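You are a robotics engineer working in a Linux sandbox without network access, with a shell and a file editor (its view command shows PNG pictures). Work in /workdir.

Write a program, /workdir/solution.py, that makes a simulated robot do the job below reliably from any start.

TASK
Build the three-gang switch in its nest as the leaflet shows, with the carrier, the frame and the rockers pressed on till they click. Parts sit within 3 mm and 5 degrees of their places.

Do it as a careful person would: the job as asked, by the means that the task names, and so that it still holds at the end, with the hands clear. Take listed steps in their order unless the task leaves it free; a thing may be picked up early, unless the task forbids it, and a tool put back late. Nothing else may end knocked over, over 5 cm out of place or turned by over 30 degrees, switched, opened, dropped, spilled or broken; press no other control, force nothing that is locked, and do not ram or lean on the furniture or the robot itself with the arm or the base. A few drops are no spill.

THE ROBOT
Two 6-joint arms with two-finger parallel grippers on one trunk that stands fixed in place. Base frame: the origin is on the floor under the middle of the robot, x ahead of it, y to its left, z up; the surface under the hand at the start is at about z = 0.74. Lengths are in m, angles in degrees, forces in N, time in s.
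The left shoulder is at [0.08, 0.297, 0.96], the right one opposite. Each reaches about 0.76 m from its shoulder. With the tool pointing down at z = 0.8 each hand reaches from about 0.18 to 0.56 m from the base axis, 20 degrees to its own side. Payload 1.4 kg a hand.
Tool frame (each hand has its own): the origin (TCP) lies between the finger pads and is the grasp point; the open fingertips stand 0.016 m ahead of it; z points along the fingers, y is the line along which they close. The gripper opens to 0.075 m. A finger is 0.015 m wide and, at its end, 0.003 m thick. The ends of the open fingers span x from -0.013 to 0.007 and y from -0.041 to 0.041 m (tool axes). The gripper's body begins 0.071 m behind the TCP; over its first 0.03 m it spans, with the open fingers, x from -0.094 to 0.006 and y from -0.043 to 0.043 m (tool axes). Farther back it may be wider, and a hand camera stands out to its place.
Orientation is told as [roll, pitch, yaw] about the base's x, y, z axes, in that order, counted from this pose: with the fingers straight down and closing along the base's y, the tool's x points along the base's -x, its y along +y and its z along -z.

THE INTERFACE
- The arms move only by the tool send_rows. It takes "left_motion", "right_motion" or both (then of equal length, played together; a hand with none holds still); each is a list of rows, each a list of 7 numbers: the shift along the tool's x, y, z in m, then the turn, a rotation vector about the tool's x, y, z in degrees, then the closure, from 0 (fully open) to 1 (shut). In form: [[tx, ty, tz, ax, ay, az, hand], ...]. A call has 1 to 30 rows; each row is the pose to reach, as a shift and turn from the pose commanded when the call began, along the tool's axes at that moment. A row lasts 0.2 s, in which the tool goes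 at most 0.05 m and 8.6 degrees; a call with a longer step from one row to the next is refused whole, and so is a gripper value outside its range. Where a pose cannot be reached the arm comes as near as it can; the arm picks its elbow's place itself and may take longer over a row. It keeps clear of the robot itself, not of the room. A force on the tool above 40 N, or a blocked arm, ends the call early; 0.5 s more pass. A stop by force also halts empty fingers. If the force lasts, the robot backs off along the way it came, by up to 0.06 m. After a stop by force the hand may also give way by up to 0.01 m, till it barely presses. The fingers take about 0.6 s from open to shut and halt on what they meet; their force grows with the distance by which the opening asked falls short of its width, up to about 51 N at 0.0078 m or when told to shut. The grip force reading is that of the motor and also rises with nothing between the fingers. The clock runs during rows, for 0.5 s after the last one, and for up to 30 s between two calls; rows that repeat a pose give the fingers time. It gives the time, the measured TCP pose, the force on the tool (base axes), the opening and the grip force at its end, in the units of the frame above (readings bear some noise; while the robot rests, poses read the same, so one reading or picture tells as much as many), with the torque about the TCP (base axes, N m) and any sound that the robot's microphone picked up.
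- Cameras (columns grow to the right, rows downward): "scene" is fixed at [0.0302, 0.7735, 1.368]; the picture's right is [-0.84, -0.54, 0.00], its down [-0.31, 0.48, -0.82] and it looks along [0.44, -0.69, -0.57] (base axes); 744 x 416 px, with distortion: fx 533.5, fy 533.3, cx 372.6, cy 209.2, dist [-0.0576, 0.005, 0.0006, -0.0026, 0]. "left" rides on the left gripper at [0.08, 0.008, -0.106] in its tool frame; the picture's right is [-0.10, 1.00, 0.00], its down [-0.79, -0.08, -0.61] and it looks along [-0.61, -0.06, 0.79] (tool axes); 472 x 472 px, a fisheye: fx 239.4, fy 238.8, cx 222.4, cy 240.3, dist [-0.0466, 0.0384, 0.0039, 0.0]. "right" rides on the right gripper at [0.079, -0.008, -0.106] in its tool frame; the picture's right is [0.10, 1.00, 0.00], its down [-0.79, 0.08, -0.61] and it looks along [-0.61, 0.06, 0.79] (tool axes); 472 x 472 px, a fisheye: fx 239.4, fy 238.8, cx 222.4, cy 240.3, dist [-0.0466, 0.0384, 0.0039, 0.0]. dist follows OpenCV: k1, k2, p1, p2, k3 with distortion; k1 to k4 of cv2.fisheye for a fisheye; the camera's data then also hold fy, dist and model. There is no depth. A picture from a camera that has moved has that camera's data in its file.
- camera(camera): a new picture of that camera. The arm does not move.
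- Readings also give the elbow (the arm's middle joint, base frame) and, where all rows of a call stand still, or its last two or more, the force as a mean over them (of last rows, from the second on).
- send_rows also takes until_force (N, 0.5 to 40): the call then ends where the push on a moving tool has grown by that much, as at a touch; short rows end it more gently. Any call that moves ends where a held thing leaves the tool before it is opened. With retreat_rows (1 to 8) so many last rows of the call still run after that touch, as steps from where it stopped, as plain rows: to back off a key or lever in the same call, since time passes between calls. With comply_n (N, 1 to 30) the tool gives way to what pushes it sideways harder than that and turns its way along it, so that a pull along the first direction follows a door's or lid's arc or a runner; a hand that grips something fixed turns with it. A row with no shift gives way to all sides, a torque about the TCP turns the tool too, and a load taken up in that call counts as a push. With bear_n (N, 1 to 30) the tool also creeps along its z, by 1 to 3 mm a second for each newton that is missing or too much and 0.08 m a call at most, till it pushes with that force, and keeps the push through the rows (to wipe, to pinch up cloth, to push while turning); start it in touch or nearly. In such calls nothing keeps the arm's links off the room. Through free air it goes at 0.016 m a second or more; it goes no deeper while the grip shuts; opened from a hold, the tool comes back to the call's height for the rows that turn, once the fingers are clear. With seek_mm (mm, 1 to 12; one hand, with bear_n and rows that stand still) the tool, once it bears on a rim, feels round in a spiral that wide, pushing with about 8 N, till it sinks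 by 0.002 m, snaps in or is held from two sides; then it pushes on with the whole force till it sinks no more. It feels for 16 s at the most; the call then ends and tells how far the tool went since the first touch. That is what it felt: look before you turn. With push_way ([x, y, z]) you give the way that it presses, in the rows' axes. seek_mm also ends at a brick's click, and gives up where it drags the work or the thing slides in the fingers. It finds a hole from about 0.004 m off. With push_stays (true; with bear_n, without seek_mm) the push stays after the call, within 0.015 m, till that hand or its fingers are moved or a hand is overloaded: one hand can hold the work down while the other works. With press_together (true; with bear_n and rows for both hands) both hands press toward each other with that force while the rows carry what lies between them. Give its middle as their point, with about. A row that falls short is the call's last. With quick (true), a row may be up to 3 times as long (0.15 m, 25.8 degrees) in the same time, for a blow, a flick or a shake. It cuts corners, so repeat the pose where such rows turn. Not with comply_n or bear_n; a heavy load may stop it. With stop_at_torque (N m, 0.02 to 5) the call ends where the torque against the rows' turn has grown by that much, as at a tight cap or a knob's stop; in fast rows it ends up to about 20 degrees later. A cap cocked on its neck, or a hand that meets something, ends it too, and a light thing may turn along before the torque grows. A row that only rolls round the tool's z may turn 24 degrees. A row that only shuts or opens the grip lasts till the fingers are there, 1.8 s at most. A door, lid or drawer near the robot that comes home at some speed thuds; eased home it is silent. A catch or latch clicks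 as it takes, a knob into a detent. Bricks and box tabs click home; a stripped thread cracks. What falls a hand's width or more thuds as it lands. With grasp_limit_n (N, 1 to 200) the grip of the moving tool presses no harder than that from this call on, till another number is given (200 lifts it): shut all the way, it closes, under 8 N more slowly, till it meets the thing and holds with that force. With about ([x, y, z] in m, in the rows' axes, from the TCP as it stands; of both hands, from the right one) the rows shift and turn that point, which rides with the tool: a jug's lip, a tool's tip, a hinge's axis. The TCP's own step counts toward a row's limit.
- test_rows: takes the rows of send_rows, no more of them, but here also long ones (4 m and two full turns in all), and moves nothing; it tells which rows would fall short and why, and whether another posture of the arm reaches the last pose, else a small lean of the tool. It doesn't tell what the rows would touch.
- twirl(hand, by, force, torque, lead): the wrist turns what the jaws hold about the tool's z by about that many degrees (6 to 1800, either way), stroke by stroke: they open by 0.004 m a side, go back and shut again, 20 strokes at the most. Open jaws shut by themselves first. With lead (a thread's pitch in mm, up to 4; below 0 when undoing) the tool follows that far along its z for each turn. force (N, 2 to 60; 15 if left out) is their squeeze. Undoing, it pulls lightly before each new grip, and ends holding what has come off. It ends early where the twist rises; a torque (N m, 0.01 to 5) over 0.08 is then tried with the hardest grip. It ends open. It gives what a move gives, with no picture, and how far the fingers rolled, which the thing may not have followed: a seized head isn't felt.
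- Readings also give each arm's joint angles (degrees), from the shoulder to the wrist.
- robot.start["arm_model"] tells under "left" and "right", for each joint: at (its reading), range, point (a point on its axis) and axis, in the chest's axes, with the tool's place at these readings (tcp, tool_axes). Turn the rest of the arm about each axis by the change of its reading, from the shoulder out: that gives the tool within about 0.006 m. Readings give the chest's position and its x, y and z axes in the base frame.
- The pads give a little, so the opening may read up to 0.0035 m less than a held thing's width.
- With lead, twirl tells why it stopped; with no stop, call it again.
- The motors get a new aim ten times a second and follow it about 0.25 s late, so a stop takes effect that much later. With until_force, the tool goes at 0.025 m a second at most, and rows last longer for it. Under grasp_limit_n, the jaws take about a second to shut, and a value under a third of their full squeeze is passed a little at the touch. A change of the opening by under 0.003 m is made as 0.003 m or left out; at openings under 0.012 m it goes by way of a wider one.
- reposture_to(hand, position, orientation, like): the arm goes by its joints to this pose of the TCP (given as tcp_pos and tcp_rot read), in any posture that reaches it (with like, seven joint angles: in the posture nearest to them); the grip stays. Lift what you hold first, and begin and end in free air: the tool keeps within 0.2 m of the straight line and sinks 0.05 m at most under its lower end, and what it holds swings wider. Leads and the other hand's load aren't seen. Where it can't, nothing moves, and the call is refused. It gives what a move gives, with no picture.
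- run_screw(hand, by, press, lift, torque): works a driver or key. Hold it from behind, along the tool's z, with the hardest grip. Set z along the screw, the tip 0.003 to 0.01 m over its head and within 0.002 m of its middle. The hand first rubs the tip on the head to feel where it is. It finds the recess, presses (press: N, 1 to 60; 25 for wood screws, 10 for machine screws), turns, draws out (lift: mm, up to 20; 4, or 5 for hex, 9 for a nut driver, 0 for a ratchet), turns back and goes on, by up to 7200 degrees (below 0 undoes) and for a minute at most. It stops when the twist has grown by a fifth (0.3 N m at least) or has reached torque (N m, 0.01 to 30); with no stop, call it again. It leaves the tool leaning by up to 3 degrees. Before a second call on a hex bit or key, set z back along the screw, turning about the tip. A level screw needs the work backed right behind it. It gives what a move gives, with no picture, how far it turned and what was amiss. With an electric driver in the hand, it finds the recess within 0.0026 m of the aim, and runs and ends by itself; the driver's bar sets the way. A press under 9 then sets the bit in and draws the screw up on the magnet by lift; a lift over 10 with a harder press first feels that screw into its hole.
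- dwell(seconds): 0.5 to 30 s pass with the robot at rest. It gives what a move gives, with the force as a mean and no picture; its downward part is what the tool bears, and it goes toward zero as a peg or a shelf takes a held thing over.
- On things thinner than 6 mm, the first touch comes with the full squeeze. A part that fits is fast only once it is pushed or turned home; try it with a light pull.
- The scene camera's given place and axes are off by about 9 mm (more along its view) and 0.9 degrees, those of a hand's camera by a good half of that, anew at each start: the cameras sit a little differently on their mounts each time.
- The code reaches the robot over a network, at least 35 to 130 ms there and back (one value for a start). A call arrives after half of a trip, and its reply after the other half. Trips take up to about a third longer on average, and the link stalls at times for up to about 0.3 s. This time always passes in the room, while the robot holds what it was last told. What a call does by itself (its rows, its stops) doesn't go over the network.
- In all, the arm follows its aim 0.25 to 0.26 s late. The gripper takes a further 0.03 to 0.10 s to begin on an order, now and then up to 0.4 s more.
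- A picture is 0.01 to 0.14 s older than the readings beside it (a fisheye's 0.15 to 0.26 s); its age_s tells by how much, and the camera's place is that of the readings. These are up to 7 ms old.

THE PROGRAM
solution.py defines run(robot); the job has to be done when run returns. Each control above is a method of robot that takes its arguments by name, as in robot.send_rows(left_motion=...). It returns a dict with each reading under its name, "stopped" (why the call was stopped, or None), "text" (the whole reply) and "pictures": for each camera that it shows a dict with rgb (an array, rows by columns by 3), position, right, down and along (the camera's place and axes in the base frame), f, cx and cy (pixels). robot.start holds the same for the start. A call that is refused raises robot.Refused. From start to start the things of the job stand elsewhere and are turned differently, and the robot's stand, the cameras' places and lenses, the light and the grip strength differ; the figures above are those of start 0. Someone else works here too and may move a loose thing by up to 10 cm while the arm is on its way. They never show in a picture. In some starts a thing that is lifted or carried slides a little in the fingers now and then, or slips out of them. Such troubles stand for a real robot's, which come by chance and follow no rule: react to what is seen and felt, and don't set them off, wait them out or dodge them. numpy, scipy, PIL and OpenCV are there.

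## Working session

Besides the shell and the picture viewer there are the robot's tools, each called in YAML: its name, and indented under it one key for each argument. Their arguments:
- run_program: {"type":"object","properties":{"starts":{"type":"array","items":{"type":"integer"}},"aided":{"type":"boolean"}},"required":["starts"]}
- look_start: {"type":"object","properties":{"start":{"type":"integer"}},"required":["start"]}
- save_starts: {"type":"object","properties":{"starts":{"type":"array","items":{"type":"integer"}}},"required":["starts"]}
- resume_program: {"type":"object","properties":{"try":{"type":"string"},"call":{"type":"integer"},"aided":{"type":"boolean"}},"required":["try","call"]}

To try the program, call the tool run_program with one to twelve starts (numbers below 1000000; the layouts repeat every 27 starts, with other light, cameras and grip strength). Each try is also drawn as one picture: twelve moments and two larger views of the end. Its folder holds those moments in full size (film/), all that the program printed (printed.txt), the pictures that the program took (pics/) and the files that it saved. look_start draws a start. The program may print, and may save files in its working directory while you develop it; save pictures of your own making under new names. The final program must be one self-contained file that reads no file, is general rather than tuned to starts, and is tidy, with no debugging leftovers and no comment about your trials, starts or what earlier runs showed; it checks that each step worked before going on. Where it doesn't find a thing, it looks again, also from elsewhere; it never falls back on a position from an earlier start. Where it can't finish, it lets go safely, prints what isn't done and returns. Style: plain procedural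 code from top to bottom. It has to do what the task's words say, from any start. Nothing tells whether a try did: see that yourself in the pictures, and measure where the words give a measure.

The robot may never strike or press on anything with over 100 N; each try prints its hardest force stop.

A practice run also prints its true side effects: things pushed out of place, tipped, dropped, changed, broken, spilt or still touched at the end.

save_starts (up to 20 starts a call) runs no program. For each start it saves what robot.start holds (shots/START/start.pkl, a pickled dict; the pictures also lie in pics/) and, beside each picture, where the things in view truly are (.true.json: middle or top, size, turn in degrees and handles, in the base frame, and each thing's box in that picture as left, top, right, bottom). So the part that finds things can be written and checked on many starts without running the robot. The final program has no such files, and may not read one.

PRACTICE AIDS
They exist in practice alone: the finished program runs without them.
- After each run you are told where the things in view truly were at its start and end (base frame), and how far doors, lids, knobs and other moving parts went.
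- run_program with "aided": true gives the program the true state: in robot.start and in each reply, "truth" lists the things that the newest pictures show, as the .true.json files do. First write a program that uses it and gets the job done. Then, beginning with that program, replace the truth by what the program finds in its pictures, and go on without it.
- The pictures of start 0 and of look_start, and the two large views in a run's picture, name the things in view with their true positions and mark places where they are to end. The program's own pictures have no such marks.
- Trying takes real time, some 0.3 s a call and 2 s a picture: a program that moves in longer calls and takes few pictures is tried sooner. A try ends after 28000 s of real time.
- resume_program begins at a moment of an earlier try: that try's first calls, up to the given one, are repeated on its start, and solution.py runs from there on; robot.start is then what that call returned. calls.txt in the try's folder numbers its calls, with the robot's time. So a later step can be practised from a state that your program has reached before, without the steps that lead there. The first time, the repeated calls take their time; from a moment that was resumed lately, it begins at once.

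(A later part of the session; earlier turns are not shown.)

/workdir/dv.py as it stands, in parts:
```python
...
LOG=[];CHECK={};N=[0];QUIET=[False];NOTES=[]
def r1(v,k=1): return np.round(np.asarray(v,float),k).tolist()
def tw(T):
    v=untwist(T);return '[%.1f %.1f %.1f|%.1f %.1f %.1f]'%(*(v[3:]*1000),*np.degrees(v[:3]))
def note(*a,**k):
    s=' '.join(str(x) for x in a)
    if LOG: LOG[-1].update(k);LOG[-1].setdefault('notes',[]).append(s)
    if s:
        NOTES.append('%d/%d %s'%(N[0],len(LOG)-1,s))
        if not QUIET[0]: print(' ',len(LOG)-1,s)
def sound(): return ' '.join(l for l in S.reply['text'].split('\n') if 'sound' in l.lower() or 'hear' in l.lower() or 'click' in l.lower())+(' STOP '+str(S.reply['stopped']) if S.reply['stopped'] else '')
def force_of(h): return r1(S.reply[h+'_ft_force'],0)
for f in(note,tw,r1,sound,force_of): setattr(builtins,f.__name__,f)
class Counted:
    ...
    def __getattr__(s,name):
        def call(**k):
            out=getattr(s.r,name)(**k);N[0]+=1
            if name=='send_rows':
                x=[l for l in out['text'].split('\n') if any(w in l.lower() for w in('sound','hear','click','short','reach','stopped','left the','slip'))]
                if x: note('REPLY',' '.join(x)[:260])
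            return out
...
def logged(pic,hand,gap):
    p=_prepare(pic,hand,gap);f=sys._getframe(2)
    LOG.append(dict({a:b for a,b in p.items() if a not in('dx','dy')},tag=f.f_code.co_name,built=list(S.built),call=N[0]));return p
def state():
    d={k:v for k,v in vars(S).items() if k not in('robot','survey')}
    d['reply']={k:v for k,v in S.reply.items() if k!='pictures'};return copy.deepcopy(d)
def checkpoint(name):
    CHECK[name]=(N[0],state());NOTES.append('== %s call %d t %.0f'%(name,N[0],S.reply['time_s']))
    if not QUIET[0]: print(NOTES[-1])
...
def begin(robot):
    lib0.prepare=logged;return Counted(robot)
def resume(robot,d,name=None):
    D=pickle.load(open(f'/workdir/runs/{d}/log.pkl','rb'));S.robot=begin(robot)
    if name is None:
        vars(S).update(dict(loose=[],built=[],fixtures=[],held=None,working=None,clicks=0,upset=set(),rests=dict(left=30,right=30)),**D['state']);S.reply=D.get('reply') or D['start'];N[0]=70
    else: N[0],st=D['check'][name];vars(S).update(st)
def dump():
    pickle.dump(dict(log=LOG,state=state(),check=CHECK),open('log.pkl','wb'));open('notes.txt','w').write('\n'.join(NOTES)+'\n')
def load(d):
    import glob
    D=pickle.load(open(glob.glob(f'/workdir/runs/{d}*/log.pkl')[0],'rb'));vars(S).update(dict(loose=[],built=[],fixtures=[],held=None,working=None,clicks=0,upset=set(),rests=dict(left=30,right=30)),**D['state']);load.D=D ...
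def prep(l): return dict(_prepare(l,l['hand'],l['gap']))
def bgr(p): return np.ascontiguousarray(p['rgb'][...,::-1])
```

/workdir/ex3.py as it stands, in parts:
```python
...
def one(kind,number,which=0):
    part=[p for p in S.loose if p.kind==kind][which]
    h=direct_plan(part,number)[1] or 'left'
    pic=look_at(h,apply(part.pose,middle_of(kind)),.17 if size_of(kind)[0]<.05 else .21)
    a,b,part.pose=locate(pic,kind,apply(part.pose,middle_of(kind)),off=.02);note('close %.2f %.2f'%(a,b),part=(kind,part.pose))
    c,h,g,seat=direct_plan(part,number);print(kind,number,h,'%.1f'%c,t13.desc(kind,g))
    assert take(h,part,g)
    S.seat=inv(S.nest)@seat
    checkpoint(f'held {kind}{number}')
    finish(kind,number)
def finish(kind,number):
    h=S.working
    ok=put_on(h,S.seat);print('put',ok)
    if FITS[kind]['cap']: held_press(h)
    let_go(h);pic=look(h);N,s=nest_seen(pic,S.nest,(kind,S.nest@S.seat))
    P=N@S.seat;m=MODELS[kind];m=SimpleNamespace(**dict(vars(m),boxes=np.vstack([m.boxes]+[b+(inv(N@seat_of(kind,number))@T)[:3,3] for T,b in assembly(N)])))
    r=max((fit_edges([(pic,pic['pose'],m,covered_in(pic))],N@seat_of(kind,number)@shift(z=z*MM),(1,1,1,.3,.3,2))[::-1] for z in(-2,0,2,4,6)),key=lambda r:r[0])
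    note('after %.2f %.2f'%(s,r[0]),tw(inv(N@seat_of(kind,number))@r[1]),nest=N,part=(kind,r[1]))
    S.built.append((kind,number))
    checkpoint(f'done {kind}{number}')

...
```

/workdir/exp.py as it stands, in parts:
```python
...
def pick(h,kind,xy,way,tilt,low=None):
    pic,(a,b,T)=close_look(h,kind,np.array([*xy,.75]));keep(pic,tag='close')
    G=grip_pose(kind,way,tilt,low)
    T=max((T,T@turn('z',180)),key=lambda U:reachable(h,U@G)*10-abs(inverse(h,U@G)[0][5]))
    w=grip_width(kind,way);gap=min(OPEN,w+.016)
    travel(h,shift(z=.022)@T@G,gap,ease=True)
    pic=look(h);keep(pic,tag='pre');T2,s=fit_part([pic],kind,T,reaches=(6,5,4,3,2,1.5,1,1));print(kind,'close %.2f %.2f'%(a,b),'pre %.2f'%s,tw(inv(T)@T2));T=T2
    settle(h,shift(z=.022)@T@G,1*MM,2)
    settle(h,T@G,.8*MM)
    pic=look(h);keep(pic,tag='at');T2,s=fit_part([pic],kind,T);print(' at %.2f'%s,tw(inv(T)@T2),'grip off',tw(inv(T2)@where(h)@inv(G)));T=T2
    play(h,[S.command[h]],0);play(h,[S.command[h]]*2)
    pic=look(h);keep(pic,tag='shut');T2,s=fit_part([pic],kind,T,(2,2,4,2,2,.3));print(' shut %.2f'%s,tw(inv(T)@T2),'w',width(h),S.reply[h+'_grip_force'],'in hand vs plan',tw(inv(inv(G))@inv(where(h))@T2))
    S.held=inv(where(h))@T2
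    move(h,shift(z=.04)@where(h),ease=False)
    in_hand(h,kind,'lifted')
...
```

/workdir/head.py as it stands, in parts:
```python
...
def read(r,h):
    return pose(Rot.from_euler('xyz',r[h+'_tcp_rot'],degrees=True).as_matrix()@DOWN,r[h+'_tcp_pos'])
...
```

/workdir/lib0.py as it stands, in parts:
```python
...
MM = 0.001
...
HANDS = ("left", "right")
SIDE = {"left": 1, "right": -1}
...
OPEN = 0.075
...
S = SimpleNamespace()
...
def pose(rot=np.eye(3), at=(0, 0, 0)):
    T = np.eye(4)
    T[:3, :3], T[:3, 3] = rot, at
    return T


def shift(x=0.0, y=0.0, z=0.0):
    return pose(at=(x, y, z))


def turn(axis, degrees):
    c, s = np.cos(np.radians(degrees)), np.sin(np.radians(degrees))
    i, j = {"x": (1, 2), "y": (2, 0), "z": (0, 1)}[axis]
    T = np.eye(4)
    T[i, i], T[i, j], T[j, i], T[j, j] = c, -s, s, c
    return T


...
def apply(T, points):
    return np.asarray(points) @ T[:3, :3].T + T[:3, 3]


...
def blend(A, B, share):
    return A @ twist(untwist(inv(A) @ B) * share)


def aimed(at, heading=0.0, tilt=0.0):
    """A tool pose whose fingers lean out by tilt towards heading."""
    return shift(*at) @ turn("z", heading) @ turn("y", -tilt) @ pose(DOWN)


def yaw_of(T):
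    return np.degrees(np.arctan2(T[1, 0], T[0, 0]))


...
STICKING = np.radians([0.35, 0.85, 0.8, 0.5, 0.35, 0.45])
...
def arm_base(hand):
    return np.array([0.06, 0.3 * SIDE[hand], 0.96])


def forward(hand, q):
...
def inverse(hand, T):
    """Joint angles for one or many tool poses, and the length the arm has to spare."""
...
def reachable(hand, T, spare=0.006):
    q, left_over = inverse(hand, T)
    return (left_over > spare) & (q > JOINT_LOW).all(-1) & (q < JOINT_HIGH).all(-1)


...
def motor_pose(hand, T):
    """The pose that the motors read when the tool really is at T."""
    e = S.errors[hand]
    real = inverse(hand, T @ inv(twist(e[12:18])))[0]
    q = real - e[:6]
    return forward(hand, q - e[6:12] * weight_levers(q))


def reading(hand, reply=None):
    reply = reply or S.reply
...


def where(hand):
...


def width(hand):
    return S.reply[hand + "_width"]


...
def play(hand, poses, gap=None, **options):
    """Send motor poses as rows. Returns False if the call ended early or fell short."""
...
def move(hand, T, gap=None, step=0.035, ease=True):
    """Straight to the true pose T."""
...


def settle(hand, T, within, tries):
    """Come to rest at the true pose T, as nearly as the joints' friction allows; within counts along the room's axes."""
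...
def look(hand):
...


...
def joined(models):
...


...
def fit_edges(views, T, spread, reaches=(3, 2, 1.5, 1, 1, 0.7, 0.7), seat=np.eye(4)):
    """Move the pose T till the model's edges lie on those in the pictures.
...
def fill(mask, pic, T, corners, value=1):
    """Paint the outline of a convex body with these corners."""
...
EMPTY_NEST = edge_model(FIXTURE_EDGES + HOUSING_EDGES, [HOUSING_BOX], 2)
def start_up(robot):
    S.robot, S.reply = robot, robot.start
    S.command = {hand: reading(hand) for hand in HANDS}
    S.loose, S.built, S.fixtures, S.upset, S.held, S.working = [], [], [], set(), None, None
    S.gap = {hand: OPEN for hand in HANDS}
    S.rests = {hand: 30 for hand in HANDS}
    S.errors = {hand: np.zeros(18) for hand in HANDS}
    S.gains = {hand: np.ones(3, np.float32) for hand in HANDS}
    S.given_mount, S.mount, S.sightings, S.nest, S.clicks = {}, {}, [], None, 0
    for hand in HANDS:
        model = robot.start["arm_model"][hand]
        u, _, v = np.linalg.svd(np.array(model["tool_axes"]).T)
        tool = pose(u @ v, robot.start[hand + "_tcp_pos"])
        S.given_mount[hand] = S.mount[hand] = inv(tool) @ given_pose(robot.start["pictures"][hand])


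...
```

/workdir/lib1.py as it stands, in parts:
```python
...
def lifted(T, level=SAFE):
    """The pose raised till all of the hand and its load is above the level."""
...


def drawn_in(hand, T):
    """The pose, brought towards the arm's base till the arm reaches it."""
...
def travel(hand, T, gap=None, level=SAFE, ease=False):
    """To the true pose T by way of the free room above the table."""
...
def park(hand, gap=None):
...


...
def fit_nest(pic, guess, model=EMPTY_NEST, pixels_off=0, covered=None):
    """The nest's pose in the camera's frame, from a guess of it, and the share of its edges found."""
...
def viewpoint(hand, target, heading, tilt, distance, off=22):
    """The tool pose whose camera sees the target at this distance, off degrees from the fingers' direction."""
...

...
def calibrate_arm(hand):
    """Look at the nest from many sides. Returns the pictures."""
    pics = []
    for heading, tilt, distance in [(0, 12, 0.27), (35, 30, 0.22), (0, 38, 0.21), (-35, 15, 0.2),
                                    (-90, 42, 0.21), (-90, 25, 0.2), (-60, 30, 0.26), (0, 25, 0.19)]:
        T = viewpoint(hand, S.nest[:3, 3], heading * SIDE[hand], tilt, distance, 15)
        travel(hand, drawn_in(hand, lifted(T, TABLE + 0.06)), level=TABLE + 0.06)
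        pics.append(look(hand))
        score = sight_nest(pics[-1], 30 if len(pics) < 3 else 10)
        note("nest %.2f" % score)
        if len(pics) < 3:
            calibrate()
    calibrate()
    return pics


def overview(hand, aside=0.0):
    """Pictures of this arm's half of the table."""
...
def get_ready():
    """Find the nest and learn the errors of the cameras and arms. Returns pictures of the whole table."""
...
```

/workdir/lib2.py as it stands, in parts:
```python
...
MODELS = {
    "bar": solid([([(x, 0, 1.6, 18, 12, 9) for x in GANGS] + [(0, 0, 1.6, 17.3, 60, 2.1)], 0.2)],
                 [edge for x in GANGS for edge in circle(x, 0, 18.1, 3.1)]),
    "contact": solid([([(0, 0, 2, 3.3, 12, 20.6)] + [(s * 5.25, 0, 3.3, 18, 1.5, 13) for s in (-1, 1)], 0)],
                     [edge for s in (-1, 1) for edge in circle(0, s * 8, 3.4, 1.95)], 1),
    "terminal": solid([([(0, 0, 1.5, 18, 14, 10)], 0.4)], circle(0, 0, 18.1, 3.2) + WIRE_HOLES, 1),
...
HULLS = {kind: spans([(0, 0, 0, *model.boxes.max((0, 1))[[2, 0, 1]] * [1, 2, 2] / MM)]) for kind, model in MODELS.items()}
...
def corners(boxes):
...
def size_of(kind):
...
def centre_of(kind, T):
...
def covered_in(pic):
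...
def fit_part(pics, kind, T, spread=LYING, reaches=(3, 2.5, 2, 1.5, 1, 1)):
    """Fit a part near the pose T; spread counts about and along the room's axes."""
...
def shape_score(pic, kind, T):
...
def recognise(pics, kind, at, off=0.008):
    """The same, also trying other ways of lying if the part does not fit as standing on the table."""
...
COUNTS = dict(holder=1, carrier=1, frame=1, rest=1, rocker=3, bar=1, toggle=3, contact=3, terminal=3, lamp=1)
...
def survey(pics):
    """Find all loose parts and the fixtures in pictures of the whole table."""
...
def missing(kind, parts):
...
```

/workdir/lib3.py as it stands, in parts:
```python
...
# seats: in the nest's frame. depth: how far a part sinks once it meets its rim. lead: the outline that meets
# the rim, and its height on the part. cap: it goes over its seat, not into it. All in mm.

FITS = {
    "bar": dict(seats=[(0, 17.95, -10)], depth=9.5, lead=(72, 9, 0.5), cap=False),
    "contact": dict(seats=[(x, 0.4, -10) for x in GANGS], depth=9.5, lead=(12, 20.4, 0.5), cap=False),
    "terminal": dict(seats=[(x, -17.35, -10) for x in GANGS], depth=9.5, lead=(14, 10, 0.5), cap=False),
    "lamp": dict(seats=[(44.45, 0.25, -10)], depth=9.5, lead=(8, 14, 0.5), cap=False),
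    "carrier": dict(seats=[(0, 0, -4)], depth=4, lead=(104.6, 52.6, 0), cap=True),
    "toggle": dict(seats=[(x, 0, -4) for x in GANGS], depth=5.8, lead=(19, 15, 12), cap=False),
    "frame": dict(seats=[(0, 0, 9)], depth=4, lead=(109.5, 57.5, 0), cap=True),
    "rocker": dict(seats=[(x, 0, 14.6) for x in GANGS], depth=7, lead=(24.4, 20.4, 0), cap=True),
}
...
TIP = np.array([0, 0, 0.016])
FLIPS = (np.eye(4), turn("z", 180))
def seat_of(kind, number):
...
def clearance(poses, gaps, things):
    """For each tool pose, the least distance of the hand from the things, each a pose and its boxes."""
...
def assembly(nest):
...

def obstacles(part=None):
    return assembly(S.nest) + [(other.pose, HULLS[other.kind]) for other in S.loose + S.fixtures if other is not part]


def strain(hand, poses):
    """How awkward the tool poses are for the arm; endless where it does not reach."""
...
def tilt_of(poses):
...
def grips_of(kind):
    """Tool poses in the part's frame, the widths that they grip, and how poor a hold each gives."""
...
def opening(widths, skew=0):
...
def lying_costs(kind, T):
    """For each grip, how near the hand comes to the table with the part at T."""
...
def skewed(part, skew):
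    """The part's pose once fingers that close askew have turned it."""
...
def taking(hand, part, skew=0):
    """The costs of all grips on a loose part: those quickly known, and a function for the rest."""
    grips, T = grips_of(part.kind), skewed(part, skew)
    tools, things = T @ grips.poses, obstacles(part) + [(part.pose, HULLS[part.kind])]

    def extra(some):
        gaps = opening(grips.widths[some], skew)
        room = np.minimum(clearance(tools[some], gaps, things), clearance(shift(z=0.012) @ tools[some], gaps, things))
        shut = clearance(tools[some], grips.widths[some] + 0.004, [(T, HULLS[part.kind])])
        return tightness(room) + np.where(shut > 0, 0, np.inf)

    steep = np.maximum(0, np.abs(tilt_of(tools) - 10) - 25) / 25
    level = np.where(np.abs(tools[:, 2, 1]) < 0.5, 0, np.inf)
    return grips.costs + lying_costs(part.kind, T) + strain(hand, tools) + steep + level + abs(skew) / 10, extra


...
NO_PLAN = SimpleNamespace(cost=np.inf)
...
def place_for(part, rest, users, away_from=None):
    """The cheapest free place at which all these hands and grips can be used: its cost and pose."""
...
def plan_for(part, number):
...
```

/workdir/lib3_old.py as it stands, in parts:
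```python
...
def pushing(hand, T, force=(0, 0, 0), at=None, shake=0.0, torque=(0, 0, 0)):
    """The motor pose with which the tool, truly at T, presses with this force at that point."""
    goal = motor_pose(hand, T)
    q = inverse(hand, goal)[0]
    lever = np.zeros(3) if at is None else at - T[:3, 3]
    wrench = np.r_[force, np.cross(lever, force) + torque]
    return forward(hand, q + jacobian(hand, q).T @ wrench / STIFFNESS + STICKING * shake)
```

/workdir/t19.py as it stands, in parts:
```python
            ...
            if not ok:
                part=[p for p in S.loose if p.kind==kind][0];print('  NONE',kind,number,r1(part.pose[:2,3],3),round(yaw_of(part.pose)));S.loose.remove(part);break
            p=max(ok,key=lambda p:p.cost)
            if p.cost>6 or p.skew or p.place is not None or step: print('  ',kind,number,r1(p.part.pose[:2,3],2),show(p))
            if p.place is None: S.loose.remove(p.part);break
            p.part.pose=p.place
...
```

View /workdir/start0/pics/000_scene.png

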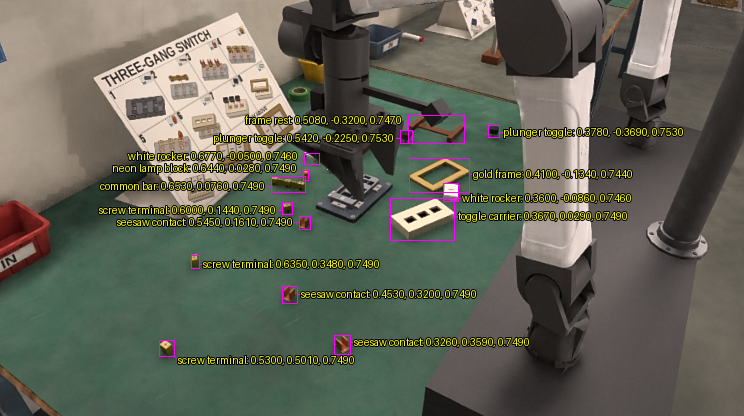

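```bash
cd /workdir && python - <<'E'
import re
s=open('lib3.py').read()
s=s.replace('''def obstacles(part=None):
    return assembly(S.nest) + [(other.pose, HULLS[other.kind]) for other in S.loose + S.fixtures if other is not part]
''','''def without(parts, part):
    return [other for other in parts if other is not part]


def obstacles(part=None):
    return assembly(S.nest) + [(other.pose, HULLS[other.kind]) for other in without(S.loose + S.fixtures, part)]
''')
open('lib3.py','w').write(s)
s=open('t19.py').read()
s=s.replace('S.loose.remove(part)','S.loose=without(S.loose,part)').replace('S.loose.remove(p.part)','S.loose=without(S.loose,p.part)')
open('t19.py','w').write(s)
E
cat t13.py | head -20; export OMP_NUM_THREADS=1; (timeout 550 python t19.py "56,57,58,61,64" > o1.txt 2>&1 & timeout 550 python t19.py "65,68,72,74,77" > o2.txt 2>&1; wait); cat o1.txt o2.txt
```

```text
from lib3 import *
from dev import *
from lay import things
from dims import NAME
import time
K={v:k for k,v in NAME.items()}
def setup(s,nest):
    S.nest=shift(*nest,NEST_TOP)@turn('z',-90);S.fixtures=[];S.built=[]
    S.loose=[SimpleNamespace(kind=K[t['name']],pose=shift(*t['centre'][:2],TABLE)@turn('z',t['yaw'])) for t in things(s) if t['name'] in K]
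def desc(kind,g):
    if g is None: return None
    G=grips_of(kind).poses[g];return 'way %.0f tilt %.0f tip %s'%(yaw_of(G@pose(DOWN)),tilt_of(G),r1(apply(G,TIP)/MM))
if __name__=='__main__':
  for s,n in((18,(.518,.03)),):
    setup(s,n)
    for kind in FITS:
        for number in range(len(FITS[kind]['seats'])):
            t=time.time();part=[p for p in S.loose if p.kind==kind][0]
            c,h,g,seat=direct_plan(part,number);c2,h2,g2=ideal_plan(kind,number)
            print(kind,number,'%.1f'%c,h,desc(kind,g),'| %.1f'%c2,h2,desc(kind,g2),'%.1fs'%(time.time()-t))
start 56
   contact 0 [0.68, -0.14] 5.4 r sk0 way 0 tilt 39 tip [2.7, 0.0, 12.0] -> [0.3, 0.04] 135
   contact 0 [0.3, 0.04] 2.4 l sk0 way 90 tilt 15 tip [0.0, 0.0, 12.0] 
   terminal 0 [0.63, -0.05] 5.3 r sk0 way 0 tilt 36 tip [3.0, 0.0, 10.5] -> [0.3, 0.04] 135
   terminal 0 [0.57, -0.02] 4.0 r sk0 way -90 tilt 30 tip [-0.0, -4.7, 13.5] 
  36s
start 57
   bar 0 [0.64, 0.16] 6.2 l sk0 way -90 tilt 33 tip [0.0, 0.0, 9.0] -> [0.3, 0.06] -15
   bar 0 [0.3, 0.06] 2.5 l sk0 way 0 tilt 15 tip [2.7, 0.0, 12.0] 
   terminal 0 [0.71, 0.17] 7.3 l sk12 way 180 tilt 54 tip [-3.0, 0.0, 12.0] -> [0.44, 0.26] -135
   terminal 0 [0.65, 0.09] 5.1 l sk0 way 180 tilt 36 tip [-3.0, 0.0, 10.5] -> [0.34, 0.12] -150
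   terminal 0 [0.59, 0.16] 2.9 l sk0 way -90 tilt 18 tip [0.0, 0.0, 12.0] 
   carrier 0 [0.69, 0.51] 11.6 l sk36 way 180 tilt 54 tip [48.4, -0.0, 10.5] -> [0.48, 0.32] -105
   carrier 0 [0.48, 0.32] 2.0 l sk0 way 180 tilt 12 tip [0.0, 0.0, 10.5] 
   frame 0 [0.53, -0.37] 6.8 r sk0 way 180 tilt 6 tip [-7.9, 29.5, 3.0] -> [0.34, 0.04] -45
   frame 0 [0.34, 0.04] 3.7 l sk0 way 0 tilt 12 tip [0.0, 0.0, 4.5] 
   rocker 0 [0.69, -0.15] 5.9 r sk0 way -90 tilt 42 tip [-0.0, -6.0, 9.0] -> [0.3, 0.06] -135
   rocker 0 [0.5, -0.38] 5.0 r sk0 way 0 tilt 3 tip [0.0, 0.0, 4.5] -> [0.36, -0.02] -30
   rocker 0 [0.33, -0.12] 2.4 l sk0 way 180 tilt 12 tip [0.0, 0.0, 6.0] 
  45s
start 58
   contact 0 [0.69, 0.17] 5.4 l sk0 way 180 tilt 39 tip [-2.7, 0.0, 12.0] -> [0.34, 0.12] -150
   contact 0 [0.46, 0.19] 2.4 l sk0 way -90 tilt 15 tip [0.0, 0.0, 12.0] 
   terminal 0 [0.69, 0.21] 5.9 l sk0 way 180 tilt 45 tip [-3.0, 0.0, 12.0] -> [0.42, 0.14] -150
   terminal 0 [0.52, -0.22] 3.9 r sk0 way 90 tilt 30 tip [0.0, 4.7, 13.5] 
   lamp 0 [0.64, 0.21] 6.6 l sk-12 way 0 tilt 36 tip [6.0, 0.0, 13.5] 
  30s
start 61
   bar 0 [0.53, -0.2] 7.0 r sk0 way 90 tilt 30 tip [0.0, 4.3, 13.5] 
   terminal 0 [0.67, 0.14] 6.6 l sk0 way 180 tilt 39 tip [-3.0, 0.0, 10.5] -> [0.42, 0.14] -150
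   terminal 0 [0.57, 0.07] 4.0 l sk0 way -90 tilt 30 tip [-0.0, -4.7, 13.5] 
   lamp 0 [0.52, 0.31] 7.9 l sk0 way -90 tilt 24 tip [-0.0, -3.0, 9.0] -> [0.3, 0.02] -45
   lamp 0 [0.3, 0.02] 5.3 r sk0 way 180 tilt 27 tip [4.0, -0.0, 10.5] 
   carrier 0 [0.53, 0.44] 7.1 l sk0 way 180 tilt 18 tip [0.0, 0.0, 10.5] -> [0.34, 0.14] -150
   carrier 0 [0.34, 0.14] 4.6 r sk0 way 180 tilt 36 tip [0.0, 0.0, 12.0] 
   toggle 0 [0.73, -0.05] 12.0 r sk0 way -90 tilt 54 tip [0.0, 4.0, 24.5] 
   frame 0 [0.55, -0.29] 7.2 r sk0 way 0 tilt 30 tip [-26.1, 0.0, 6.0] 
  46s
start 64
   terminal 0 [0.59, 0.08] 5.3 l sk0 way 180 tilt 33 tip [-3.0, 0.0, 10.5] -> [0.3, -0.04] 45
   terminal 0 [0.58, 0.31] 3.4 l sk0 way -90 tilt 21 tip [0.0, 0.0, 12.0] 
   lamp 0 [0.64, 0.3] 5.9 l sk0 way 0 tilt 33 tip [4.0, 0.0, 9.0] -> [0.32, 0.0] -105
   lamp 0 [0.32, 0.0] 3.2 r sk0 way 180 tilt 12 tip [4.0, -0.0, 9.0] 
   carrier 0 [0.66, 0.15] 9.6 l sk24 way 180 tilt 54 tip [-8.1, 0.0, 16.5] -> [0.34, 0.06] -165
   carrier 0 [0.34, 0.06] 2.1 r sk0 way 180 tilt 15 tip [0.0, 0.0, 10.5] 
   rocker 0 [0.68, -0.03] 6.9 l sk0 way 180 tilt 54 tip [0.0, -0.0, 9.0] -> [0.38, -0.08] 90
   rocker 0 [0.61, -0.07] 4.3 r sk0 way -90 tilt 27 tip [0.0, 6.0, 9.0] 
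  40s
start 65
   bar 0 [0.72, 0.36] 8.1 l sk0 way -90 tilt 48 tip [-0.0, 0.0, 10.5] -> [0.32, 0.1] -15
   bar 0 [0.32, 0.1] 2.6 l sk0 way 0 tilt 15 tip [2.7, 0.0, 12.0] 
   terminal 0 [0.7, 0.03] 6.5 l sk0 way -90 tilt 54 tip [-0.0, -2.3, 10.5] -> [0.4, 0.06] 135
   terminal 0 [0.4, 0.06] 2.5 l sk0 way -90 tilt 9 tip [0.0, 2.3, 10.5] 
   frame 0 [0.53, -0.33] 6.6 r sk0 way 0 tilt 36 tip [8.7, 0.0, 6.0] 
  38s
start 68
   carrier 0 [0.62, 0.2] 6.6 l sk-12 way 0 tilt 39 tip [0.0, 0.0, 12.0] 
   rocker 0 [0.66, 0.05] 6.2 l sk0 way -90 tilt 51 tip [-0.0, -6.0, 9.0] -> [0.38, 0.06] 0
   rocker 0 [0.52, 0.2] 2.5 l sk0 way 180 tilt 12 tip [0.0, 0.0, 6.0] 
  24s
start 72
   contact 0 [0.61, 0.18] 5.0 l sk-12 way -90 tilt 30 tip [-0.0, -2.8, 13.5] 
   rocker 0 [0.73, -0.23] 8.1 r sk-12 way -90 tilt 54 tip [-0.0, -6.0, 10.5] -> [0.3, -0.04] -150
   rocker 0 [0.53, -0.12] 4.1 r sk0 way -90 tilt 27 tip [0.0, 12.0, 7.5] 
  20s
start 74
   toggle 0 [0.71, -0.01] 12.8 l sk-12 way 180 tilt 57 tip [9.3, -0.0, 17.0] -> [0.4, 0.08] -165
   toggle 0 [0.71, -0.32] 5.9 r sk0 way 180 tilt 39 tip [0.0, -0.0, 23.0] 
  20s
start 77
   contact 0 [0.69, 0.08] 5.6 l sk0 way -90 tilt 45 tip [-0.0, -2.8, 12.0] -> [0.42, 0.16] 150
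   contact 0 [0.42, 0.16] 2.4 l sk0 way -90 tilt 15 tip [0.0, 0.0, 12.0] 
   toggle 0 [0.69, -0.14] 6.6 r sk0 way -90 tilt 42 tip [0.0, 0.0, 23.0] 
   rocker 0 [0.78, -0.24] 8.3 r sk0 way -90 tilt 54 tip [0.0, 12.0, 9.0] -> [0.3, 0.0] -150
   rocker 0 [0.4, -0.07] 2.6 l sk0 way 180 tilt 15 tip [0.0, 0.0, 6.0] 
  21s
```

```bash
cd /workdir && cp lib4.py lib4_old.py && python - <<'E'
s=open('lib3.py').read()
s=s.replace('''# the rim, and its height on the part. cap: it goes over its seat, not into it. All in mm.
''','''# the rim, and its height on the part. press: for a part that clicks, the fingers' opening to press it. All in mm.
''')
s=s.replace('''(72, 9, 0.5), cap=False)''','''(72, 9, 0.5))''').replace('(12, 20.4, 0.5), cap=False)','(12, 20.4, 0.5))').replace('(14, 10, 0.5), cap=False)','(14, 10, 0.5))')
s=s.replace('(8, 14, 0.5), cap=False)','(8, 14, 0.5))').replace('(19, 15, 12), cap=False)','(19, 15, 12))')
s=s.replace('(104.6, 52.6, 0), cap=True)','(104.6, 52.6, 0), press=35)').replace('(109.5, 57.5, 0), cap=True)','(109.5, 57.5, 0), press=56)').replace('(24.4, 20.4, 0), cap=True)','(24.4, 20.4, 0), press=14)')
s=s.replace('''    return grips.costs + lying_costs(part.kind, T) + strain(hand, tools) + steep + level + abs(skew) / 10, extra
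''','''    failed = sum(1.5 * ((grips.poses[:, :3, :3] * plan_grip[:3, :3]).sum((1, 2)) > 2.93)
                 for plan_hand, kind, plan_grip in S.failed if (plan_hand, kind) == (hand, part.kind))
    return grips.costs + lying_costs(part.kind, T) + strain(hand, tools) + steep + level + failed + abs(skew) / 10, extra
''')
open('lib3.py','w').write(s)
s=open('lib0.py').read()
s=s.replace('''    S.loose, S.built, S.fixtures, S.upset, S.held, S.working = [], [], [], set(), None, None
''','''    S.loose, S.built, S.fixtures, S.failed, S.upset, S.held, S.working = [], [], [], [], set(), None, None
''')
open('lib0.py','w').write(s)
E
cat > lib4.py <<'E'
from lib3 import *

# ---------------------------------------------------------------- pushing with soft joints

STIFFNESS = np.array([80, 80, 80, 10, 10, 10.0])
NONE, DOWNWARD = np.zeros(3), np.array([0, 0, -1.0])


def pushing(hand, T, force, at, shake):
    """The motor pose with which the tool, truly at T, presses with this force at that point."""
    q = inverse(hand, motor_pose(hand, T))[0]
    back = inv(forward(hand, q))
    torques = [(apply(forward(hand, q + step) @ back, at) - at) @ force / 1e-5 for step in np.eye(6) * 1e-5]
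    return forward(hand, q + torques / STIFFNESS + STICKING * shake)


def stroke(hand, stages, shake=0.6):
    """Go through stages, each the rows that it takes, a tool pose, a force and the point where that acts."""
    rows = []
    for (_, A, force_a, at_a), (count, B, force_b, at_b) in zip(stages, stages[1:]):
        for share in np.arange(1, count + 1) / count:
            rows.append(pushing(hand, blend(A, B, share), force_a + share * (force_b - force_a), at_a + share * (at_b - at_a),
                                shake * (-1) ** len(rows)))
    return play(hand, rows)


def rise(hand, height):
    """Straight up from where the tool is."""
    T = where(hand)
    return play(hand, [motor_pose(hand, drawn_in(hand, shift(z=z) @ T)) for z in height * np.array([0, 0.1, 0.25, 0.45, 0.7, 1])])


def use(hand):
    """Get the other arm out of the way."""
    if S.working not in (hand, None):
        park(S.working, OPEN)
    S.working = hand


# ---------------------------------------------------------------- taking and laying down

def hand_for(at):
    return "left" if at[1] + 0.08 * SIDE.get(S.working, 0) > 0 else "right"


def look_at(hand, at, distance, aside=0):
    """A picture of a place from nearby."""
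    use(hand)
    out = at - arm_base(hand)
    for tilt in range(0, 60, 4):
        T = lifted(viewpoint(hand, at, np.degrees(np.arctan2(out[1], out[0])) + aside, tilt, distance, 12), SAFE - 0.012)
        if reachable(hand, T):
            break
    travel(hand, drawn_in(hand, T), OPEN)
    return look(hand)


def still_there(part):
    """Look at a loose part from nearby and note how it lies now."""
    at = centre_of(part.kind, part.pose)
    found = recognise([look_at(hand_for(at), at, 0.155 + norm(size_of(part.kind)) / 2)], part.kind, at, 0.012)
    note("close", part.kind, "%.2f" % found.score, r1(at[:2], 3), tw(inv(part.pose) @ found.pose), part=(part.kind, found.pose))
    if found.score > 0.5:
        part.pose = found.pose
    return found.score > 0.5


def between_pads(held, grip):
    """The pose nearest to held that the pads allow: the grip's, but slid and turned in their plane."""
    slid = held @ grip
    x, _, z = apply(slid, TIP)
    return shift(x, 0, z) @ turn("y", np.degrees(np.arctan2(slid[0, 2], slid[2, 2]))) @ shift(*-TIP) @ inv(grip)


def fit_held(pic, kind, held, spread):
    """Fit the part in the hand; spread counts about and along level axes at the fingertips."""
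    down = pic["pose"][2, :3] @ S.mount[pic["hand"]][:3, :3].T * -1
    frame = shift(*TIP) @ turn("y", np.degrees(np.arctan2(down[0], down[2])))
    views = [(pic, S.mount[pic["hand"]], MODELS[kind], covered_in(pic))]
    held, edges = fit_edges(views, frame, spread, (2, 1.5, 1, 1, 0.7, 0.7), inv(frame) @ held)
    return (edges + shape_score(pic, kind, pic["pose"] @ inv(S.mount[pic["hand"]]) @ held)) / 2, held


def best_fit(fits):
    return max(fits, key=lambda fit: fit[0])


def take(plan):
    """Grip a loose part and lift it. Returns whether it is in the hand."""
    hand, part, kind = plan.hand, plan.part, plan.part.kind
    grip, wide = grips_of(kind).poses[plan.grip], grips_of(kind).widths[plan.grip]
    gap = opening(wide, plan.skew)
    use(hand)
    if not travel(hand, drawn_in(hand, shift(z=0.022) @ skewed(part, plan.skew) @ grip), gap, ease=True):
        return False
    pic = look(hand)
    T, edges = fit_part([pic], kind, part.pose, reaches=(6, 5, 4, 3, 2, 1.5, 1, 1))
    note("pre %.2f %.2f" % (edges, shape_score(pic, kind, T)), tw(inv(part.pose) @ T), part=(kind, T))
    if edges + shape_score(pic, kind, T) < 0.9:
        return False
    part.pose = T
    goal = skewed(part, plan.skew) @ grip
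    settle(hand, shift(z=0.016) @ goal, (1.5 * MM, 1.5 * MM, 4 * MM), 3)
    if settle(hand, goal, (1.2 * MM, 1.2 * MM, 1.2 * MM), 5):
        before = where(hand)
        play(hand, [S.command[hand]] * 3, 0)
        note("off", r1((before - goal)[:3, 3] / MM), "jump", r1((where(hand) - before)[:3, 3] / MM), "w %.1f" % ((width(hand) - wide) / MM))
        if -4 * MM < width(hand) - wide < (0.03 if plan.skew else 2 * MM):
            pic, expected = look(hand), between_pads(inv(blend(before, where(hand), 0.5)) @ skewed(part, plan.skew), grip)
            along = inv(where(hand))[:3, :3] @ np.cross(where(hand)[:3, 1], DOWNWARD)
            slides = np.array([0, -3, 3, -6, 6, -9, 9, -12, 12][:9 if plan.skew else 3]) * MM
            score, held = best_fit(fit_held(pic, kind, shift(*along * slide) @ expected, (0.25, 0.3, 0.25, 1.5, 0.5, 0.5)) for slide in slides)
            note("shut %.2f" % score, tw(held @ inv(expected)), part=(kind, where(hand) @ held))
            S.held = SimpleNamespace(kind=kind, pose=held, width=width(hand), corners=corners(HULLS[kind]).reshape(-1, 3))
            S.loose = without(S.loose, part)
            rise(hand, 0.035)
            return holding(hand)
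        play(hand, [S.command[hand]], gap)
    rise(hand, 0.04)
    return False


def holding(hand):
    """Whether the part is still between the fingers. If it is not, it may lie anyhow."""
    if S.held and width(hand) < S.held.width - 2.5 * MM:
        note("DROPPED", S.held.kind, r1(where(hand)[:3, 3], 3))
        S.upset.add(S.held.kind)
        S.held = None
    return S.held is not None


def follow(pic):
    """Follow the held part if it has slid or turned between the pads."""
    kind = S.held.kind
    score, held = fit_held(pic, kind, S.held.pose, (0.1, 0.1, 0.1, 0.2, 0.2, 0.2))
    moved = [shift(*TIP) @ shift(z=slide * MM) @ turn("y", pitch) @ shift(*-TIP) @ S.held.pose
             for slide, pitch in itertools.product((-3, 0, 3, 6), (-8, 0, 8))]
    other, held = best_fit(fit_held(pic, kind, T, (0.2, 4, 0.2, 0.7, 0.4, 1.5)) for T in moved)
    note("held %.2f %.2f" % (score, other), tw(inv(shift(*TIP)) @ held @ inv(S.held.pose) @ shift(*TIP)), "SLID" * (other > score + 0.06))
    if other > score + 0.06:
        S.held.pose = held
    note(part=(kind, pic["pose"] @ inv(S.mount[pic["hand"]]) @ S.held.pose))


def let_go(hand, tool):
    """Open the fingers, as far as there is room with the tool at this pose, and rise."""
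    gaps = np.minimum(S.held.width + np.array([13, 11, 9, 7.5, 6]) * MM, OPEN)
    room = clearance(np.tile(tool, (len(gaps), 1, 1)), gaps, obstacles())
    play(hand, [reading(hand)] * 2)
    play(hand, [S.command[hand]] * 3, gaps[np.argmax(np.minimum(room, 1.5 * MM))])
    S.held = None
    rise(hand, 0.035)


def lay_down(hand, T):
    """Put the held part on the table at T."""
    travel(hand, drawn_in(hand, shift(z=0.012) @ T @ inv(S.held.pose)), ease=True)
    if not holding(hand):
        return
    follow(look(hand))
    kind, tool, at = S.held.kind, T @ inv(S.held.pose), centre_of(S.held.kind, T)
    stroke(hand, [(0, shift(z=0.012) @ tool, NONE, at), (8, tool, NONE, at), (6, shift(z=-2 * MM) @ tool, DOWNWARD, at)])
    miss = where(hand) @ S.held.pose - T
    note("laid", tw(inv(T) @ where(hand) @ S.held.pose))
    let_go(hand, tool)
    S.loose.insert(0, SimpleNamespace(kind=kind, pose=shift(*miss[:2, 3]) @ T))


# ---------------------------------------------------------------- putting parts on their seats

def placed(model, T):
    return SimpleNamespace(**dict(vars(model), points=model.points + T[:3, 3], boxes=model.boxes + T[:3, 3]))


def nest_model():
    return joined([EMPTY_NEST] + [placed(MODELS[kind], seat_of(kind, number)) for kind, number in S.built])


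def nest_seen(pic, kind, T):
    """The nest's pose as this picture shows it, with a part at T in the way."""
    covered = covered_in(pic).astype(np.uint8)
    for box in corners(HULLS[kind] + [[-1.5 * MM], [1.5 * MM]]):
        fill(covered, pic, inv(pic["pose"]) @ T, box)
    nest, score = fit_nest(pic, inv(pic["pose"]) @ S.nest, nest_model(), 12, covered > 0)
    note("nest %.2f" % score, nest=pic["pose"] @ nest)
    return pic["pose"] @ nest if score > 0.4 else S.nest


def seat_seen(hand, seat):
    """The seat's pose in a new picture, and how far the held part is from it."""
    pic = look(hand)
    follow(pic)
    seat = nest_seen(pic, S.held.kind, where(hand) @ S.held.pose) @ seat
    note("miss", tw(inv(seat) @ where(hand) @ S.held.pose))
    return seat, (inv(seat) @ where(hand) @ S.held.pose)[:3, 3]


def feel_in(hand, seat, landed):
    """Bear on the rim with the held part, circle and rock it till its chamfers take it in, and sink it."""
    fit, grip = FITS[S.held.kind], inv(S.held.pose)
    length, depth, height = np.array(fit["lead"]) * MM
    rim = seat @ shift(z=(fit["depth"] - 1) * MM + height)
    rock_x, rock_y = np.minimum(np.degrees(0.8 * MM / np.array([depth, length])), 3)

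    def stage(rows, z, down, x=0.0, y=0.0):
        T = rim @ turn("y", rock_y * x) @ turn("x", -rock_x * y) @ shift(z=z * MM - height)
        return rows, T @ grip, seat[:3, :3] @ [2.2 * x, 2.2 * y, -down], rim[:3, 3]

    stages = [stage(0, 0, 4)] if landed else [stage(0, 5, 0), stage(4, 0, 0), stage(3, 0, 4)]
    if not landed:
        move(hand, stages[0][1], step=0.01)
    for k in range(18):
        share = min(1, (k + 1) / 4, (18 - k) / 8)
        stages.append(stage(1, 0, 4, share * np.cos(k * np.pi / 3), share * np.sin(k * np.pi / 3)))
    stroke(hand, stages + [stage(4, 1 - fit["depth"], 4)])


def put_on(hand, seat):
    """Work the held part onto its seat, given in the nest's frame. Returns the seat's pose once it is on."""
    depth = FITS[S.held.kind]["depth"] * MM
    for attempt in range(3):
        travel(hand, S.nest @ shift(z=depth + 0.013) @ seat @ inv(S.held.pose), ease=True)
        if not holding(hand):
            return None
        aim, miss = seat_seen(hand, seat)
        for landed in (False, True, True):
            feel_in(hand, aim, landed)
            if not holding(hand):
                return None
            _, miss = seat_seen(hand, seat)
            if miss[2] < max(0.4 * depth, 2.5 * MM) and norm(miss[:2]) < 3 * MM:
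                return aim
            aim = aim @ shift(*-miss[:2])
        rise(hand, 0.015)
    return None


def bear_down(hand, T, at, most):
    """Press down at a point, ever harder, till something clicks."""
    clicks, stage = S.clicks, (0, T, 4 * DOWNWARD, at)
    for push in range(8, most + 1, 4):
        last, stage = stage, (4, T, push * DOWNWARD, at)
        done = stroke(hand, [last, stage], 0.4)
        note("press", push, force_of(hand), tw(inv(T) @ where(hand)), sound())
        if not done:
            return
        if S.clicks > clicks:
            break
    stroke(hand, [stage, (6, T, NONE, at)], 0)


def press_home(kind, number):
    """Press a part that lies on its seat with the fingertips."""
    top = seat_of(kind, number) @ shift(z=size_of(kind)[2] + 2 * MM)
    options = [(float(strain(hand, S.nest @ T)) + tilt / 15, hand, T) for hand, flip, tilt in itertools.product(HANDS, FLIPS, range(0, 48, 3))
               for T in [top @ flip @ aimed((0, 0, 0), 0, tilt) @ shift(*-TIP - [7 * MM * min(tilt, 9) / 9, 0, 0])]]
    _, hand, T = min(options, key=lambda option: option[0])
    use(hand)
    travel(hand, shift(z=0.015) @ S.nest @ T, FITS[kind]["press"] * MM, ease=True)
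    nest = nest_seen(look(hand), kind, S.nest @ seat_of(kind, number))
    T, at = nest @ T, (nest @ top)[:3, 3]
    move(hand, shift(z=0.005) @ T)
    stroke(hand, [(0, shift(z=0.005) @ T, NONE, at), (4, T, NONE, at), (3, T, 4 * DOWNWARD, at)])
    bear_down(hand, T, at, 36)
    rise(hand, 0.035)


def height_over_seat(pic, kind, number):
    """How high the part stands over its seat in this picture; endless if it is not there."""
    seat = seat_of(kind, number)
    nest, fits = nest_seen(pic, kind, S.nest @ seat), []
    for height in np.arange(-1, 12, 2) * MM:
        T = shift(z=height) @ seat
        others = [boxes + (P - T)[:3, 3] for P, boxes in assembly(np.eye(4))]
        model = SimpleNamespace(**dict(vars(MODELS[kind]), boxes=np.vstack([MODELS[kind].boxes] + others)))
        fits.append(fit_edges([(pic, pic["pose"], model, covered_in(pic))], nest @ T, (0.7, 0.7, 0.7, 0.3, 0.3, 1), (1.5, 1, 1, 0.7, 0.7))[::-1])
    score, T = best_fit(fits)
    note("after", r1([fit[0] for fit in fits], 2), "%.2f" % shape_score(pic, kind, T), tw(inv(nest @ seat) @ T), part=(kind, T))
    return (inv(nest @ seat) @ T)[2, 3] if score > 0.4 else np.inf
E
cat > lib5.py <<'E'
from lib4 import *

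# ---------------------------------------------------------------- the job


def search():
    """Look over the whole table again."""
    pics = []
    for hand in HANDS:
        use(hand)
        pics += overview(hand)
    survey(pics)
    note("SURVEY", [(kind, missing(kind, S.loose + S.fixtures)) for kind in COUNTS if missing(kind, S.loose + S.fixtures)])


def next_plan(kind, number):
    """A plan for a part of this kind that has just been seen where it lies."""
    for part in [part for part in S.loose if part.kind == kind]:
        if not still_there(part):
            S.loose = without(S.loose, part)
            break
        plan = plan_for(part, number)
        if np.isfinite(plan.cost):
            return plan
    return NO_PLAN


def set_aside(hand):
    """Lay the held part on a free place."""
    part, grips = SimpleNamespace(kind=S.held.kind), grips_of(S.held.kind)
    grip = np.abs(grips.poses - inv(S.held.pose)).sum((1, 2)).argmin()
    lay_down(hand, place_for(part, np.eye(4), [(hand, grip)])[1])


def build_in(kind, number):
    """Bring a part of this kind onto its seat. Returns whether it sits there."""
    S.failed = []
    for attempt in range(10):
        if missing(kind, S.loose):
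            search()
        plan = next_plan(kind, number)
        note("PLAN", kind, number, show_plan(plan))
        if plan is NO_PLAN or not np.isfinite(plan.cost):
            continue
        hand, clicks = plan.hand, S.clicks
        if not take(plan):
            S.failed.append((hand, kind, grips_of(kind).poses[plan.grip]))
            continue
        checkpoint(f"held {kind}{number}")
        if plan.place is not None:
            lay_down(hand, plan.place)
            continue
        seat = put_on(hand, plan.seat)
        if seat is None:
            S.failed.append((hand, kind, grips_of(kind).poses[plan.grip]))
            if holding(hand):
                set_aside(hand)
            continue
        if "press" in FITS[kind] and S.clicks == clicks:
            bear_down(hand, seat @ inv(S.held.pose), seat[:3, 3], 28)
        let_go(hand, S.nest @ plan.seat @ inv(S.held.pose))
        if "press" in FITS[kind] and S.clicks == clicks:
            note("before press %.1f" % (height_over_seat(look(hand), kind, number) / MM))
            press_home(kind, number)
        height = height_over_seat(look(S.working), kind, number)
        note("RESULT", kind, number, "%.1f" % (height / MM), S.clicks - clicks)
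        return height < 2.5 * MM and ("press" not in FITS[kind] or S.clicks > clicks)
    return False


def build():
    for kind in FITS:
        for number in (0, 2, 1)[:COUNTS[kind]]:
            if (kind, number) not in S.built:
                if not build_in(kind, number):
                    return
                S.built.append((kind, number))
                checkpoint(f"done {kind}{number}")


def run(robot):
    start_up(robot)
    pics = get_ready()
    if pics:
        survey(pics)
        S.loose.sort(key=lambda part: -min(norm(part.pose[:3, 3] - arm_base(hand)) for hand in HANDS))
        checkpoint("ready")
        build()
    for hand in HANDS:
        park(hand, OPEN)
    left = [f"{kind} {number + 1}" for kind in FITS for number in range(COUNTS[kind]) if (kind, number) not in S.built]
    print("Not built in: " + ", ".join(left) if left else "The switch is built.")
E
python - <<'E'
s=open('/workdir/dv.py').read()
s=s.replace("for f in(note,tw,r1,sound,force_of):","""def show_plan(p):
    import lib3 as L
    if not np.isfinite(p.cost): return 'NONE'
    G=L.grips_of(p.part.kind).poses[p.grip]
    return '%.1f %s sk%d way %.0f tilt %.0f tip %s %s'%(p.cost,p.hand[0],p.skew,L.yaw_of(G@L.pose(L.DOWN)),L.tilt_of(G),r1(L.apply(G,L.TIP)*1000),'' if p.place is None else '-> %s %.0f up %.1f'%(r1(p.place[:2,3],2),L.yaw_of(p.place),p.place[2,2]))
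for f in(note,tw,r1,sound,force_of,show_plan):""")
s=s.replace("out=getattr(s.r,name)(**k);N[0]+=1\n","out=getattr(s.r,name)(**k);N[0]+=1\n            if name=='camera': TRUTH[0]=out.get('truth')\n")
s=s.replace("LOG=[];","TRUTH=[None];LOG=[];")
s=s.replace("tag=f.f_code.co_name,","truth=TRUTH[0],tag=f.f_code.co_name,")
s=s.replace("if a not in('dx','dy')}","if a not in('dx','dy')}")
s=s.replace("if k not in('robot','survey')}","if k not in('robot','survey','places','room')}")
s=s.replace("check=CHECK)","check=CHECK,room=(getattr(S,'places',None),getattr(S,'room',None)))")
s=s.replace("    else: N[0],st=D['check'][name];vars(S).update(st)","    else: N[0],st=D['check'][name];vars(S).update(st)\n    if 'room' in D: S.places,S.room=D['room']")
s=s.replace("load.D=D;return","load.D=D\n    if 'room' in D: S.places,S.room=D['room']\n    return")
s=s.replace("dict(loose=[],built=[],fixtures=[],","dict(loose=[],built=[],fixtures=[],failed=[],")
open('/workdir/dv.py','w').write(s)
E
cat > solution.py <<'E'
import sys;sys.path.insert(0,'/workdir')
import dv,lib5
def run(robot):
  try:
    dv.QUIET[0]=True
    lib5.run(dv.begin(robot))
  finally: dv.dump()
E
python -c "import solution" && cat sh.py && df -h /workdir | tail -1 && du -sh runs
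```

```text
from dv import *
from lib4 import *
from mont import mont
def draw(im,l,m,T,box,sc,col):
    T=inv(l['pose'])@T;eye=inv(T)[:3,3]
    pts=outline(m,eye)[0][~hidden(m.points,eye,m.boxes)]
    for u,v in project(l,apply(T,pts)): cv2.circle(im,(int(((u-box[0]+.5)*sc-.5)*8),int(((v-box[2]+.5)*sc-.5)*8)),5,col,-1,cv2.LINE_AA,3)
def zoom(l,box,sc,over=True):
    x0,x1,y0,y1=box
    im=cv2.resize(bgr(l)[y0:y1,x0:x1],None,fx=sc,fy=sc,interpolation=cv2.INTER_CUBIC if sc>1 else cv2.INTER_AREA);im=(255*(im/255.)**.75).astype(np.uint8)
    if over and 'nest' in l: S.built=l['built'];draw(im,l,nest_model(),l['nest'],box,sc,(255,255,0))
    if over and 'part' in l: draw(im,l,MODELS[l['part'][0]],l['part'][1],box,sc,(255,0,255))
    return im
if __name__=='__main__':
    # run idx [box] [cols] [overlay] [width]
    a=sys.argv[1:]+[None]*4;L=load(a[0]);idx=eval(a[1]);box=eval(a[2]) if a[2] and a[2]!='-' else (120,330,120,320);cols=int(a[3] or 4)
    mont([zoom(L[k],box,int(a[5] or 1600)/cols/(box[1]-box[0]),a[4]!='0') for k in idx],cols,labels=[f"{k} {L[k]['tag']}" for k in idx])
/dev/vda        252G  3.3G   78G   4% /
1.2G	runs
```

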